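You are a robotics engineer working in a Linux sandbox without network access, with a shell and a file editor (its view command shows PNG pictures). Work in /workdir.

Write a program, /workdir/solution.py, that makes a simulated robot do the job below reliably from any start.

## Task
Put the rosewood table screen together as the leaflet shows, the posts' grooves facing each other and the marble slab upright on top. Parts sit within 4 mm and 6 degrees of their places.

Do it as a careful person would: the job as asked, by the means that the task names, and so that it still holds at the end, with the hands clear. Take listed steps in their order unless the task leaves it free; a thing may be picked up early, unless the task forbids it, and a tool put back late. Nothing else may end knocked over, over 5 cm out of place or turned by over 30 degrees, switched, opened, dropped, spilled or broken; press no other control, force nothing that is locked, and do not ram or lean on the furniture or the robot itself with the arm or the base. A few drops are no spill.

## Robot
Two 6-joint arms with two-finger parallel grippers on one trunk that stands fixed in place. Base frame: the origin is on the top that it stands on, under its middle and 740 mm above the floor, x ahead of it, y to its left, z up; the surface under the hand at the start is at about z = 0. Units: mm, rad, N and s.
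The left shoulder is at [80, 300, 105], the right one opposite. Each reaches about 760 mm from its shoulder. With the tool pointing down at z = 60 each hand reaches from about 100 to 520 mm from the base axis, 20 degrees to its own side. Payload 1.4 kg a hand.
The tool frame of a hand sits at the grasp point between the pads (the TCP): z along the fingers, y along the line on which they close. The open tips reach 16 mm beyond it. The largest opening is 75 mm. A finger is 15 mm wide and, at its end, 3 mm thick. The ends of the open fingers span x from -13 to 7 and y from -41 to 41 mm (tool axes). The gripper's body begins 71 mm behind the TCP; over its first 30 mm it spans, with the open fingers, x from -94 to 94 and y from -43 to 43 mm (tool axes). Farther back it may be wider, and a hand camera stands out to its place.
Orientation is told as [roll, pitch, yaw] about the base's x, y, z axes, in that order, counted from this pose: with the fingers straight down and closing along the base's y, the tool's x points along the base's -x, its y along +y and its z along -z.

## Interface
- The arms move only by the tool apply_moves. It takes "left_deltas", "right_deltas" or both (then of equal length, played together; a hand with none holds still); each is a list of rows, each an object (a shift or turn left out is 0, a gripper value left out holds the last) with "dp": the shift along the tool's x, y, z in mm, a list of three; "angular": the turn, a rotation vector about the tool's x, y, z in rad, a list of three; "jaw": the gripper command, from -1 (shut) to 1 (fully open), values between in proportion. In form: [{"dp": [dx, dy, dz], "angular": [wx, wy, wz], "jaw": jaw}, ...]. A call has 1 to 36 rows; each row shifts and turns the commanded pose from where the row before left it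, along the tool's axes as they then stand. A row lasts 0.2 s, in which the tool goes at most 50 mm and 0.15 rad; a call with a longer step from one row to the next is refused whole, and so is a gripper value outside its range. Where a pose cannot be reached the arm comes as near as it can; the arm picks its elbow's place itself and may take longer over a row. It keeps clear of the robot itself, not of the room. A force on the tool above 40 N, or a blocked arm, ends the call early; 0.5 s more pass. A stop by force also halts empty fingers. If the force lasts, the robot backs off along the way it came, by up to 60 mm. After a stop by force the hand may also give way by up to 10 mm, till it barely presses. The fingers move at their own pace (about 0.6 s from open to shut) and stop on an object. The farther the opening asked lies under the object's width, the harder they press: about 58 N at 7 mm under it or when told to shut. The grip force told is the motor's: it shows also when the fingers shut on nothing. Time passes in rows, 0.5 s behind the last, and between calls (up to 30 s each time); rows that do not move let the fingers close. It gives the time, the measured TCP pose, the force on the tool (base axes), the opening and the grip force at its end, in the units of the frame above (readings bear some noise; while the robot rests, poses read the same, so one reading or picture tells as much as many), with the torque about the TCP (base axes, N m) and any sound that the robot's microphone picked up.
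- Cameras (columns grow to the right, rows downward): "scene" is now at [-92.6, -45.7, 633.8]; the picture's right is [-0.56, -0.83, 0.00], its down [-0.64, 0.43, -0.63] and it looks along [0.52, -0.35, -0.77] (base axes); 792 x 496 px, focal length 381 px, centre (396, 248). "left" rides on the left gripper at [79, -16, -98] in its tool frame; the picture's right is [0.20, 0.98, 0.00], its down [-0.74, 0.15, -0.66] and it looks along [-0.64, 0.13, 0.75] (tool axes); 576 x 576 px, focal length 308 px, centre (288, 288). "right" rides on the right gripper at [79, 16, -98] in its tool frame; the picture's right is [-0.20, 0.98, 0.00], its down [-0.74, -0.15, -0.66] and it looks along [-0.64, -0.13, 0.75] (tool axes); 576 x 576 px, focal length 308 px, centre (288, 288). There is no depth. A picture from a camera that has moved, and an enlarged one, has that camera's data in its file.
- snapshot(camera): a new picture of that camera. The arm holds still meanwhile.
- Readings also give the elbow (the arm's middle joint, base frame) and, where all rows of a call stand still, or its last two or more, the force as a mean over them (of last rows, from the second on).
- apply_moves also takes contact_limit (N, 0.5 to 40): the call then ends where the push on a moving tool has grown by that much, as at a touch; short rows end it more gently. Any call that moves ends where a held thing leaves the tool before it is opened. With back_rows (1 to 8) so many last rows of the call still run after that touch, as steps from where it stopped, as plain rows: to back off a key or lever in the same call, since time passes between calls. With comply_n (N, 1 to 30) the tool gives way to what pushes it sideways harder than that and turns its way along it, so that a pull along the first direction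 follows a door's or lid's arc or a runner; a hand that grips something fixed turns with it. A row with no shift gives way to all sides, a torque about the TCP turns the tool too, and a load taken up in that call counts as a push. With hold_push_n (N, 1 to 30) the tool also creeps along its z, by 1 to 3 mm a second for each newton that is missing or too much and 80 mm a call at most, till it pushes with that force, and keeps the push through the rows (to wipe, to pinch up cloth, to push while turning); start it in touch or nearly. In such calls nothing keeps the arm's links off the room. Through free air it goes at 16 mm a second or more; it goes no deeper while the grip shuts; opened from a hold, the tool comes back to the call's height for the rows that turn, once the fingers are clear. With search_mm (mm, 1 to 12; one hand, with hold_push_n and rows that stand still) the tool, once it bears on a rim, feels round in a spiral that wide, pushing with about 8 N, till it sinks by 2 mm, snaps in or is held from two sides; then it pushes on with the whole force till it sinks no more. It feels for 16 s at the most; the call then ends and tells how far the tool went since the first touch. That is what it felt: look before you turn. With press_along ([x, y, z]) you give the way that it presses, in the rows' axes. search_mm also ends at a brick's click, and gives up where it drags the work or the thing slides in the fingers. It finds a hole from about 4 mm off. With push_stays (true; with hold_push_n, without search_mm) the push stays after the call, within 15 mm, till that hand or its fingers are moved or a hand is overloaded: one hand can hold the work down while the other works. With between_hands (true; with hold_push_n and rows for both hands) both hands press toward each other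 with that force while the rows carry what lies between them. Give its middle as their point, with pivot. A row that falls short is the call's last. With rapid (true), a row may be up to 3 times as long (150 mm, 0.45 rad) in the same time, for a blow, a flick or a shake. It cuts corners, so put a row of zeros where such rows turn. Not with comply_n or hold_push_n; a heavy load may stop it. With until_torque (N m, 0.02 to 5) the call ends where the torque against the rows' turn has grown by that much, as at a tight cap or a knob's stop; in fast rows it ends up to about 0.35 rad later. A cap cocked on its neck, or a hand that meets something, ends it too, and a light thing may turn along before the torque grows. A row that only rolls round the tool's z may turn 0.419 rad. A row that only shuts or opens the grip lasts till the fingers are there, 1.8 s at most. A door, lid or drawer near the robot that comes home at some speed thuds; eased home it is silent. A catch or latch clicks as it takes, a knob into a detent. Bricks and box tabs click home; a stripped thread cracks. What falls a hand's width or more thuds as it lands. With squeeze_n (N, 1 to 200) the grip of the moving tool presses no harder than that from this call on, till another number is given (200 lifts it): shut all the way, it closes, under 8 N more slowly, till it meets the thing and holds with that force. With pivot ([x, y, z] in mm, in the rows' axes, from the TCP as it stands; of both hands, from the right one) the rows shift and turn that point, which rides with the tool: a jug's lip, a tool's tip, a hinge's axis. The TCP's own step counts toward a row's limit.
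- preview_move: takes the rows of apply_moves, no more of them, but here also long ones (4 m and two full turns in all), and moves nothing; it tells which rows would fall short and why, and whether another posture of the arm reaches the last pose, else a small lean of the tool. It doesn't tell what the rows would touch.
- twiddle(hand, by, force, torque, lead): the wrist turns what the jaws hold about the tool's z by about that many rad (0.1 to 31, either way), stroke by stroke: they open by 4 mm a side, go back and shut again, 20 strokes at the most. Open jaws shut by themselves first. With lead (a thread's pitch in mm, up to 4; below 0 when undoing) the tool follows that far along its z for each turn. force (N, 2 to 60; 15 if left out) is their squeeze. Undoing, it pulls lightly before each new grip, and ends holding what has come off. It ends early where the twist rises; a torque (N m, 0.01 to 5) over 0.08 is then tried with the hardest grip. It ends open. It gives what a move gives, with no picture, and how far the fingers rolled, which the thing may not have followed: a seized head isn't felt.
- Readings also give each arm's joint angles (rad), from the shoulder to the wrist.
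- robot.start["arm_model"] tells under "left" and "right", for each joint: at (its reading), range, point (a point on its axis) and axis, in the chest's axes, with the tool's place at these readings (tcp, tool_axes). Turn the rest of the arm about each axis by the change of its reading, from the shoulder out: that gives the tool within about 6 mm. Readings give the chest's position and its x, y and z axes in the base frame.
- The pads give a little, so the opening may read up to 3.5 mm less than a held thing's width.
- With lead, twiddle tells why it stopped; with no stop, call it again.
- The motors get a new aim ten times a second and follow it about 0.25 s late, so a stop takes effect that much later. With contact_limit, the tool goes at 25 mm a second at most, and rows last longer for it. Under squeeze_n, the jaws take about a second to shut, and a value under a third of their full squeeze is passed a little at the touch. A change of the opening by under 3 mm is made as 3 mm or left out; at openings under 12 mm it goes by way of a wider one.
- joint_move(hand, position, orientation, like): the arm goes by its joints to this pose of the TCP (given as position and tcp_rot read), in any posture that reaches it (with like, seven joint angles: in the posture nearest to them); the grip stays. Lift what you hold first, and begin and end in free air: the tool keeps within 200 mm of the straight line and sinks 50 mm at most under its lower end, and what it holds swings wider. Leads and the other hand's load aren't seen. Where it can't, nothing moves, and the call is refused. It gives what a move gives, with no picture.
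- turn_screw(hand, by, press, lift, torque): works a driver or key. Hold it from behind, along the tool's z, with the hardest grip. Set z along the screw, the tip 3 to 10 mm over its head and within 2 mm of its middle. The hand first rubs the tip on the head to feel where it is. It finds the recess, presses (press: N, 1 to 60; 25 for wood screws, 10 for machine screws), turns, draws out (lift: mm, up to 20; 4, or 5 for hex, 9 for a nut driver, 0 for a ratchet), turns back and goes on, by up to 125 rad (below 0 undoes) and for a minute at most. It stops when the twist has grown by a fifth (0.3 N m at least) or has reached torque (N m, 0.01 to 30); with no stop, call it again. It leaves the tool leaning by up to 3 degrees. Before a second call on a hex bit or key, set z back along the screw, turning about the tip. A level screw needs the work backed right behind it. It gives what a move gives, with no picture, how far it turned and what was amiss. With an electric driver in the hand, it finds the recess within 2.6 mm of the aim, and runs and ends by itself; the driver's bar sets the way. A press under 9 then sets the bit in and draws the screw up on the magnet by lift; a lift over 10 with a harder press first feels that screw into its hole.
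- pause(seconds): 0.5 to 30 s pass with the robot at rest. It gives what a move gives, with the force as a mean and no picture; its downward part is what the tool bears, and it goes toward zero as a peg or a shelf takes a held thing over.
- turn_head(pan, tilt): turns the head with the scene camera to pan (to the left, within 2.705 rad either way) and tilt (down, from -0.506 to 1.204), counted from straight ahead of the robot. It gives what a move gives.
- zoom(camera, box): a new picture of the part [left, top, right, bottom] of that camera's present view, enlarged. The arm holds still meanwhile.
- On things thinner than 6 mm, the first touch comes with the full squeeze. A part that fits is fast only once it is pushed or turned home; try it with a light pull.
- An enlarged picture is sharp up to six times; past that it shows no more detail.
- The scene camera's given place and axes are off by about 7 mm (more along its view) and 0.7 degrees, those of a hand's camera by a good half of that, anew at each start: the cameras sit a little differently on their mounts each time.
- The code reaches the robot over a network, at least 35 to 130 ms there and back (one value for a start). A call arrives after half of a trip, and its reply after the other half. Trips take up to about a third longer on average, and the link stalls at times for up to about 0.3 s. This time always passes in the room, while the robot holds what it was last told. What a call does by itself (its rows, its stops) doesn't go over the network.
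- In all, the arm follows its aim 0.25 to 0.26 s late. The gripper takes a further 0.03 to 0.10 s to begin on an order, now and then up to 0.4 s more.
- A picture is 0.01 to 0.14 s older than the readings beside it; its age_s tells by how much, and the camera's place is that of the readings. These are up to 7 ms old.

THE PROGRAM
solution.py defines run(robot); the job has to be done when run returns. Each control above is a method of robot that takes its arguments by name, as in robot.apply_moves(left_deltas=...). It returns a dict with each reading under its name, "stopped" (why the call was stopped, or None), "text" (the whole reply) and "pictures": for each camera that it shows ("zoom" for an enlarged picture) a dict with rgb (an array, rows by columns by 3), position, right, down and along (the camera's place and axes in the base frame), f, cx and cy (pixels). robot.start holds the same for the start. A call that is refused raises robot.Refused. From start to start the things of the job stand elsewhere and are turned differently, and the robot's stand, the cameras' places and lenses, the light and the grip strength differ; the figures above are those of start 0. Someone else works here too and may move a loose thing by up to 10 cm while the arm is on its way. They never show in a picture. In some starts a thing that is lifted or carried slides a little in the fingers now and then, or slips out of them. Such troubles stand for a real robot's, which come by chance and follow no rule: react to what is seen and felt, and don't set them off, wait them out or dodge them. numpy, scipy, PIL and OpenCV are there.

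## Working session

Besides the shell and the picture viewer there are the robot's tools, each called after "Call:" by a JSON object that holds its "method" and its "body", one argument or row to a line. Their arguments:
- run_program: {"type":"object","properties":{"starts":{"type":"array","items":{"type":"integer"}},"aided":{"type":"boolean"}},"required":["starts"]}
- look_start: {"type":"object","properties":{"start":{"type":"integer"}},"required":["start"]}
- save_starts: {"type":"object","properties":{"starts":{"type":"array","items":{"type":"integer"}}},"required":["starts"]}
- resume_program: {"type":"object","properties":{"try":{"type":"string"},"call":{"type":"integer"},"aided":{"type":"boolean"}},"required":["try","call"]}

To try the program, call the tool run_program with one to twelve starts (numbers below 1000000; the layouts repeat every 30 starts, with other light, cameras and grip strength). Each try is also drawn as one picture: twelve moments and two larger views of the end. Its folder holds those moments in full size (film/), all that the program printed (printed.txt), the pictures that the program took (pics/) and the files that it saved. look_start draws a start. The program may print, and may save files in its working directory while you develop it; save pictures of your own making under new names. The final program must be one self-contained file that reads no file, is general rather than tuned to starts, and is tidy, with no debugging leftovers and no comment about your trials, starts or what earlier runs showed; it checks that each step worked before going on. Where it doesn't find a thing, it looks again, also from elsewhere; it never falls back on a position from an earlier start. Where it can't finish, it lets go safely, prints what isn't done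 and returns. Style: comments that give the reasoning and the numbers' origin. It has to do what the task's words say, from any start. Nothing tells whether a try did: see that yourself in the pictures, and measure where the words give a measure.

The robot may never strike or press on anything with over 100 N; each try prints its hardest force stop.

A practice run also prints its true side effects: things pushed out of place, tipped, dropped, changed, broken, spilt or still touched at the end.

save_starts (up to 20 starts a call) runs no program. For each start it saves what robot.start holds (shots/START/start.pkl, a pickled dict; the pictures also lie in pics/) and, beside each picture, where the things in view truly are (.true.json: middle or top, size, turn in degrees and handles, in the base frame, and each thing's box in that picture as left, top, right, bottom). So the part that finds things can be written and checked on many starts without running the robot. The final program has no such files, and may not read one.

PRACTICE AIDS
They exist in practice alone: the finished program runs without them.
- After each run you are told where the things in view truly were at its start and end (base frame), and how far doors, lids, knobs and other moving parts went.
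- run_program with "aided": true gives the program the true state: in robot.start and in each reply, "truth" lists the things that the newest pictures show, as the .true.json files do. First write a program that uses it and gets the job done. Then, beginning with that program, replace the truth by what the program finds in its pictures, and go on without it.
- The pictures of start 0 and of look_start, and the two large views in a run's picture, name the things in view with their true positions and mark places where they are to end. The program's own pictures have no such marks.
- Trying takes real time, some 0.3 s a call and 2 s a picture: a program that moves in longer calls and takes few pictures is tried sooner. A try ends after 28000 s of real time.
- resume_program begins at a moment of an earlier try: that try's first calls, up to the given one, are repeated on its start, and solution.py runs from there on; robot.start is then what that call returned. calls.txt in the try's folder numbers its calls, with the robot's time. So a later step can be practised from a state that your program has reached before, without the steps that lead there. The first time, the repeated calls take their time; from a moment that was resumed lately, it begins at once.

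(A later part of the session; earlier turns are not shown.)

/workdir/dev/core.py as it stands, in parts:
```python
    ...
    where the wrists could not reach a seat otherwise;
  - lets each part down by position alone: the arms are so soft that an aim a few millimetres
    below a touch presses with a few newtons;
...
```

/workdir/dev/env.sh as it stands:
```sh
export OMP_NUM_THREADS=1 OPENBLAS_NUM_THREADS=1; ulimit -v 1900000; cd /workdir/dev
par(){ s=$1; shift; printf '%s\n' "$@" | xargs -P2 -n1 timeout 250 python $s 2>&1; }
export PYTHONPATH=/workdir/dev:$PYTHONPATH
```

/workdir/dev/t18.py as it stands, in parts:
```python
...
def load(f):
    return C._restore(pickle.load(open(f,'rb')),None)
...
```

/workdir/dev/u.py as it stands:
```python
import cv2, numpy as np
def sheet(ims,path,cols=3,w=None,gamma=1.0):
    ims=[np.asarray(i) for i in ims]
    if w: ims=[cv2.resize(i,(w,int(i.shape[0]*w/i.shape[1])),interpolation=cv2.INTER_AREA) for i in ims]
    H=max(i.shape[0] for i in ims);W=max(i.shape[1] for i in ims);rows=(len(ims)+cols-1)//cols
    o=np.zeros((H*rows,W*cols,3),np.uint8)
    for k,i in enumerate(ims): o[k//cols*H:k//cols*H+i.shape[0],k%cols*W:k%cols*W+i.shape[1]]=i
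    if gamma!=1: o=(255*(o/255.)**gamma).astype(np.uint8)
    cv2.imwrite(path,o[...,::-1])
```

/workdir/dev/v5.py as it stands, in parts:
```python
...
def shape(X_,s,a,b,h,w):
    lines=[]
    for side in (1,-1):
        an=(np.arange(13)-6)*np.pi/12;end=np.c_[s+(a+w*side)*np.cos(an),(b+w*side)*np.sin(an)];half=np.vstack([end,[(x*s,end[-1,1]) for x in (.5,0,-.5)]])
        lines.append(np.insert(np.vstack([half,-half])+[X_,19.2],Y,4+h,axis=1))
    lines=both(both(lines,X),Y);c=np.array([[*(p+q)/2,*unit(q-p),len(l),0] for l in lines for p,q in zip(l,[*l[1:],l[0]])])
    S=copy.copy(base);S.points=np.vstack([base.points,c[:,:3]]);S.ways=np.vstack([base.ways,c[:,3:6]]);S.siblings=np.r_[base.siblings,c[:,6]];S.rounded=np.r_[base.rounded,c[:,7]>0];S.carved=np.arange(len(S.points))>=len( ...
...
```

View /tmp/a.png

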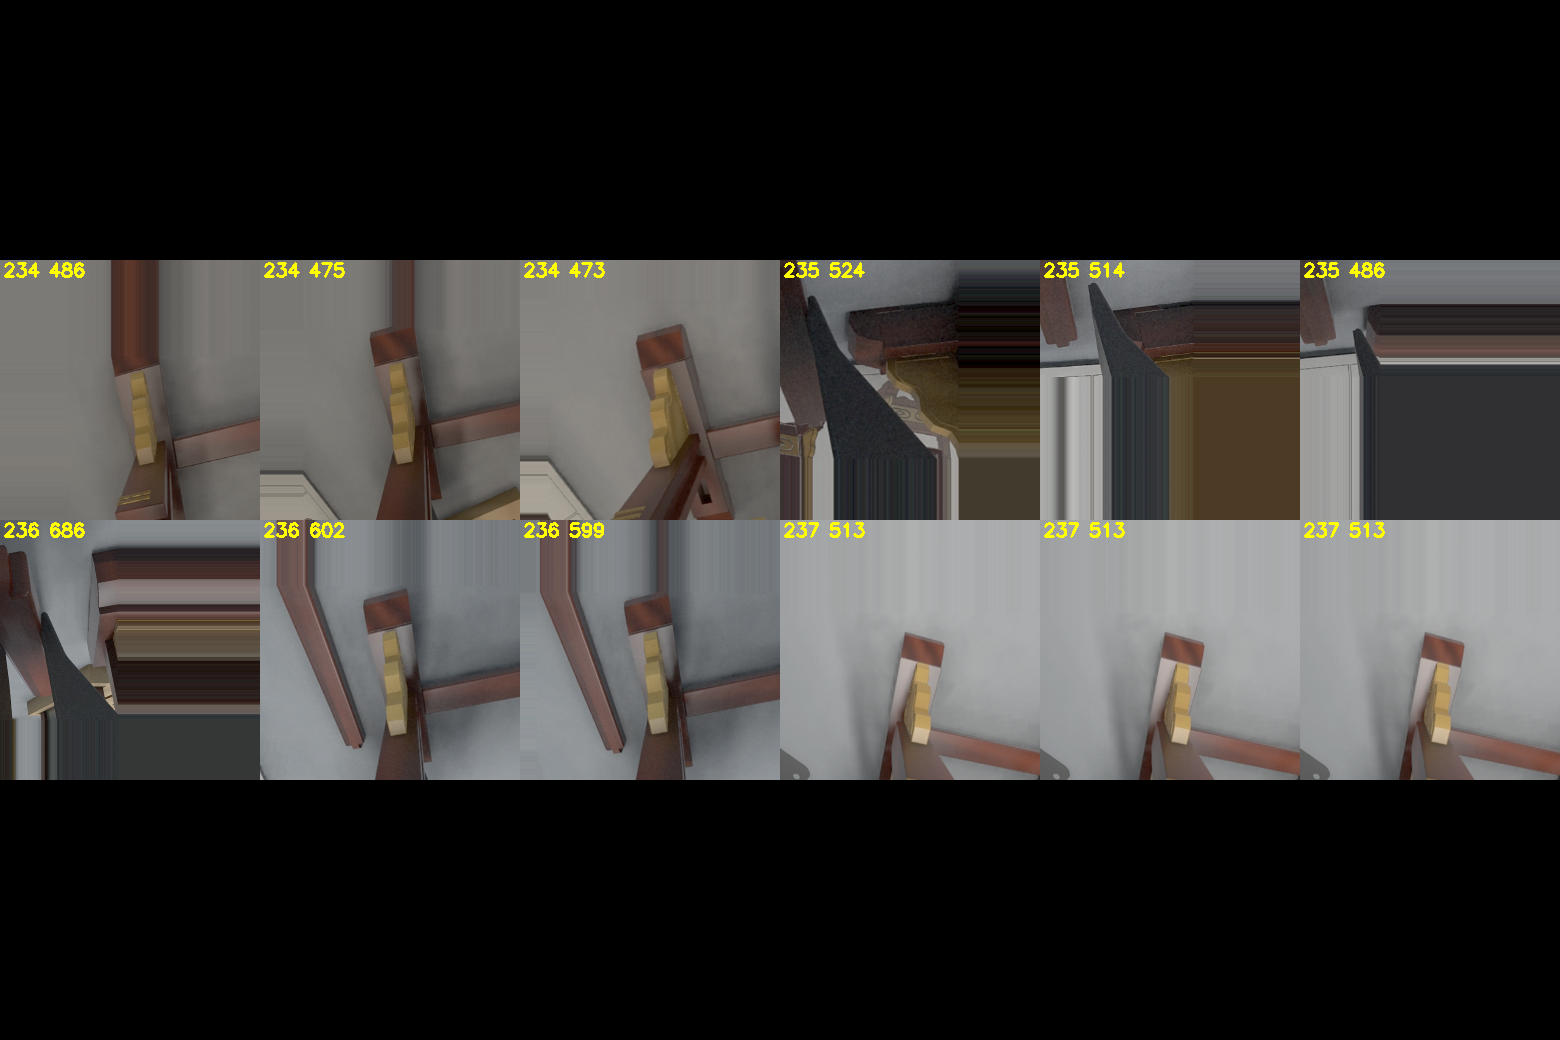

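View /tmp/b.png

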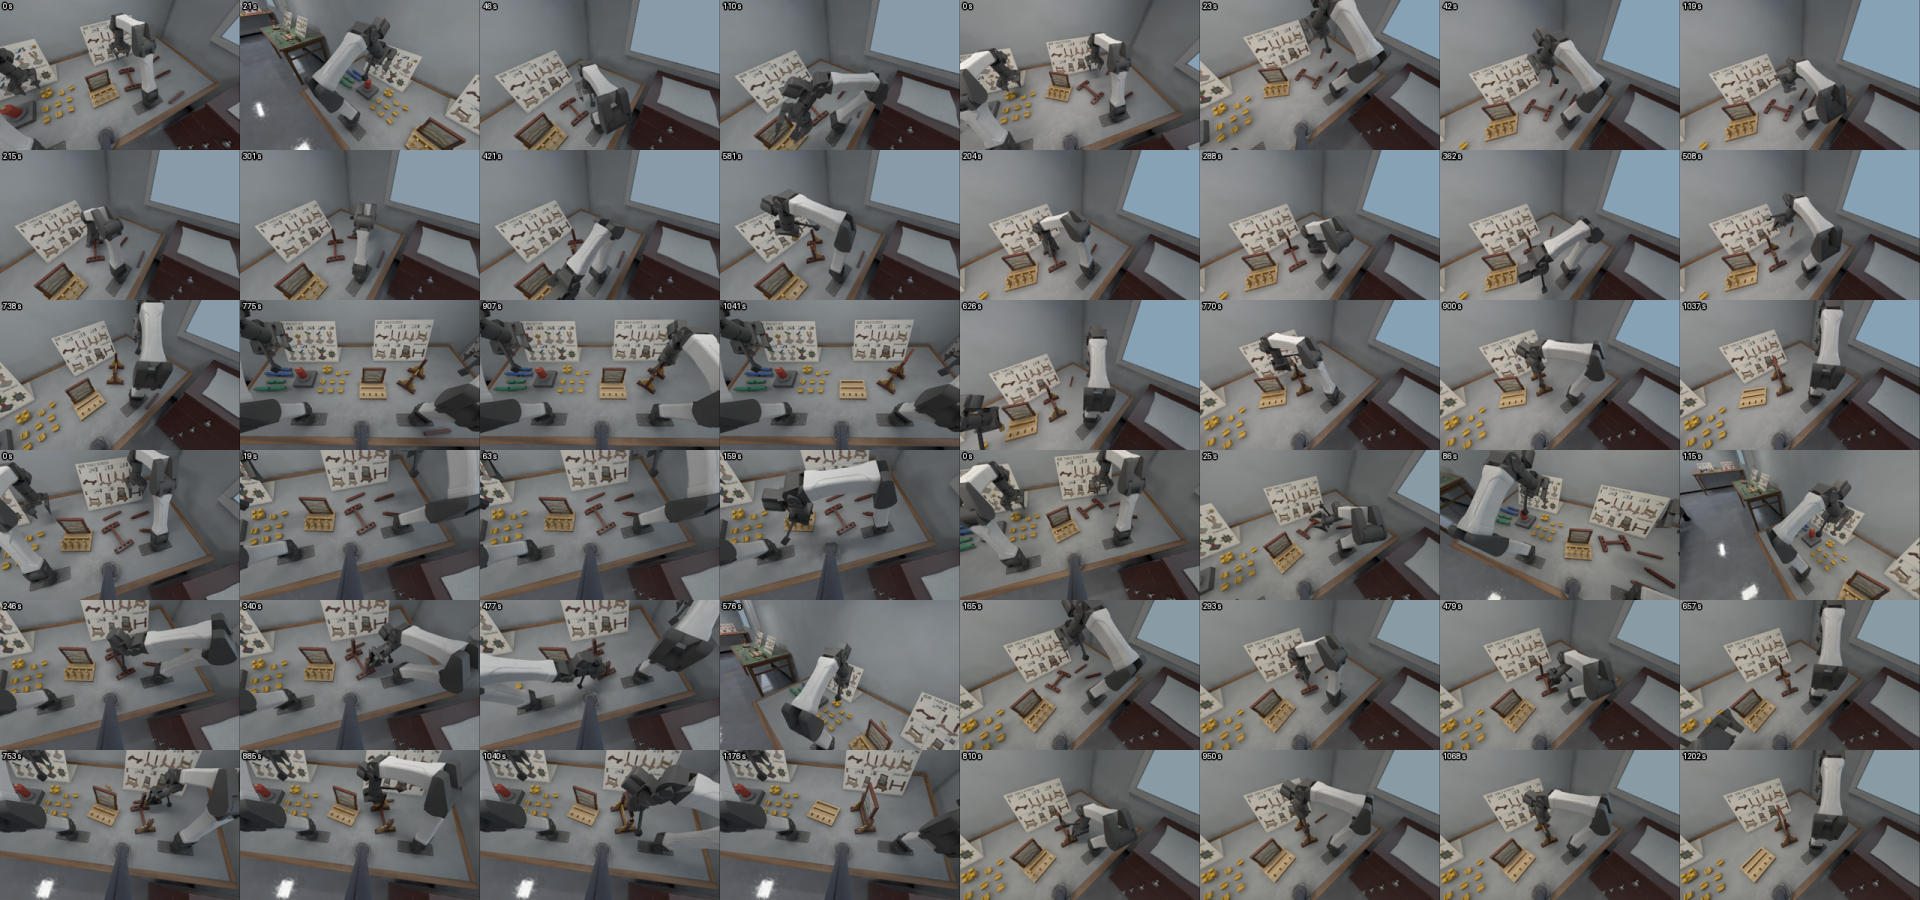

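```bash
cd /workdir/dev; . ./env.sh; python - <<'E'
import cv2,glob,json,numpy as np
from u import sheet
num=lambda f:int(f.split('/')[-1].split('_')[0])
D={230:((321,-199,165),[(404,-192),(253,-151),(238,-207)]),231:((302,-175,179),[(223,-202),(224,-144),(380,-147)]),
237:((220,95,-60),[(233,13),(155,148)]),239:((311,-341,-164),[(244,-391),(228,-335),(377,-292)])}
ims=[]
for k,((x,y,a),B) in D.items():
    c,s=np.cos(np.radians(a)),np.sin(np.radians(a)); R=np.array([[c,-s],[s,c]])
    for sx in (-1,1):
      for sy in (-1,1):
        p=R@[78*sx,29*sy]+[x,y]
        if min(np.hypot(*(p-b)) for b in B)<10: continue
        P=np.r_[p,50]; found=[]
        for f in sorted(glob.glob(f'/workdir/runs/081_start{k}/pics/*.json'),key=lambda f:-num(f)):
            j=json.load(open(f)); d=P-j['position']; z=d@j['along']
            if z<40: continue
            u,v=j['cx']+j['f']*(d@j['right'])/z,j['cy']+j['f']*(d@j['down'])/z
            if 30<u<2*j['cx']-30 and 30<v<2*j['cy']-30 and -d[:2]@(R@[0,sy])>-90 and j['f']/z>1.2:
                im=cv2.imread(f[:-5]+'.png')[...,::-1]; h=int(75*j['f']/z); im=cv2.copyMakeBorder(im,h,h,h,h,0)[int(v):int(v)+2*h,int(u):int(u)+2*h]
                im=cv2.resize(im,(240,240)); cv2.putText(im,f"{k} {num(f)}",(3,16),0,0.6,(255,255,0),2); found.append(im)
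        ims+=[found[min(i,len(found)-1)] for i in (0,2,4,7,10,14)] if found else [np.zeros((240,240,3),np.uint8)]*6
sheet(ims,'/tmp/a.png',cols=6,gamma=0.6)
ims=[]
for k,lo,hi in ((233,330,500),(236,290,440)):
    F=[f for f in sorted(glob.glob(f'/workdir/runs/081_start{k}/pics/*_zoom.png'),key=num) if lo<num(f)<hi]
    for f in F[::max(1,round(len(F)/24))][:24]:
        im=cv2.imread(f)[...,::-1].copy(); im=cv2.resize(im,(220,int(220*im.shape[0]/im.shape[1])),interpolation=cv2.INTER_AREA); cv2.putText(im,f'{k} {num(f)}',(3,14),0,0.5,(255,255,0),1); ims.append(im)
sheet(ims,'/tmp/b.png',cols=8,gamma=0.6)
E
```

```text
(no output)
```

View /tmp/a.png

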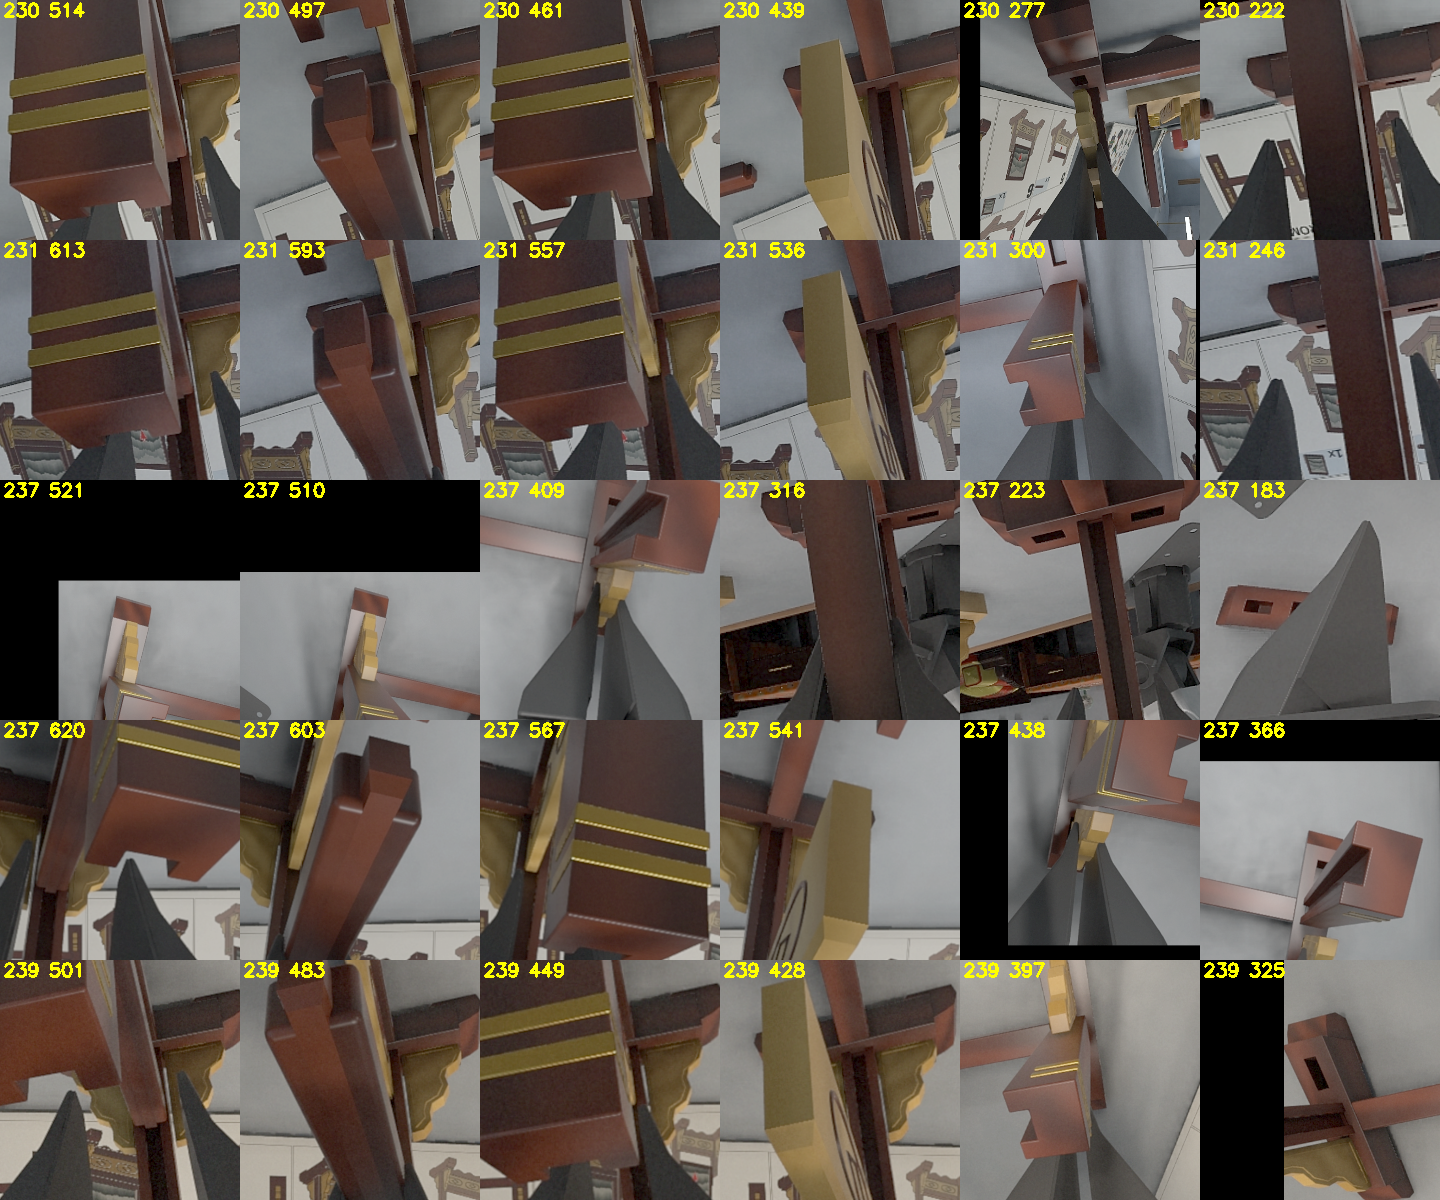

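View /tmp/b.png

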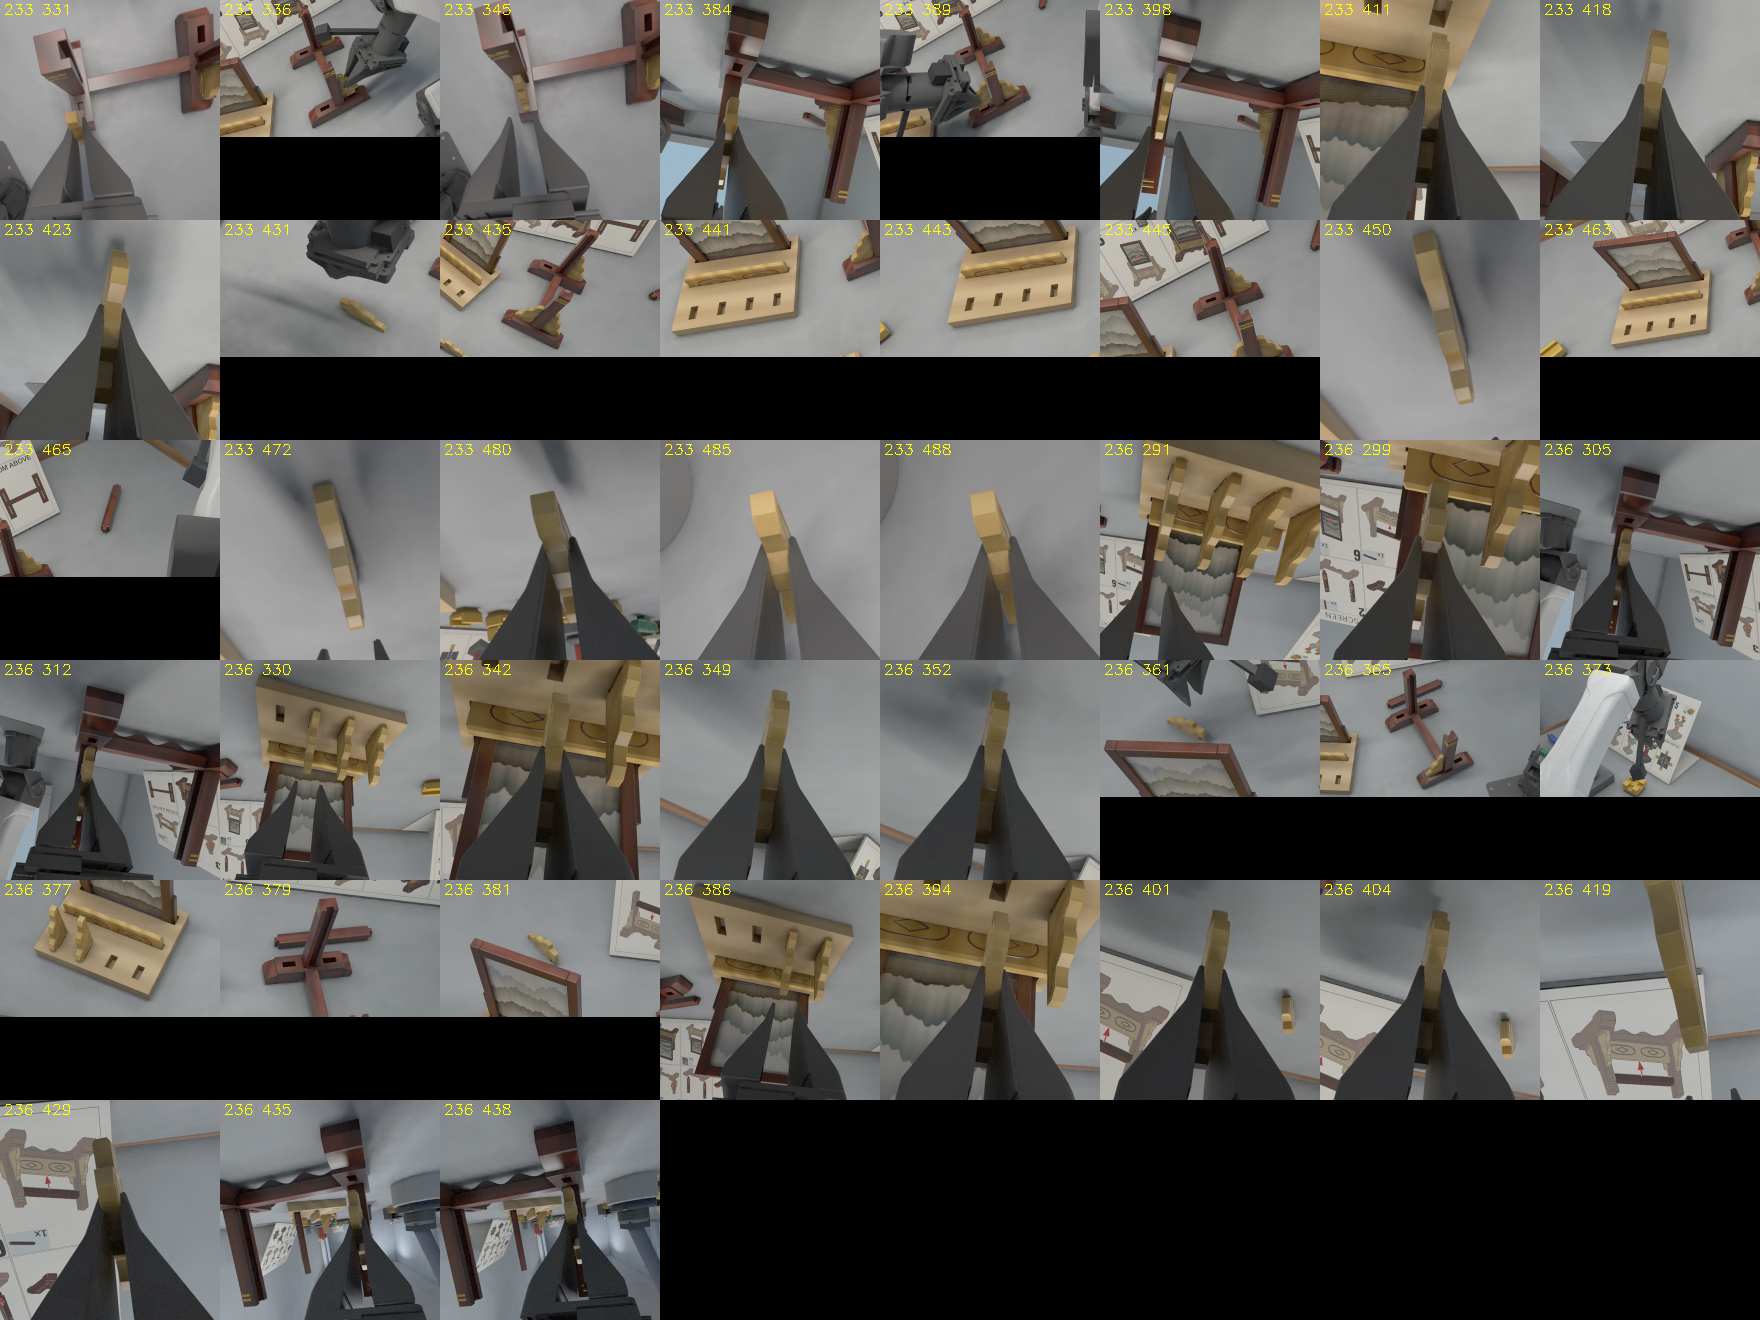

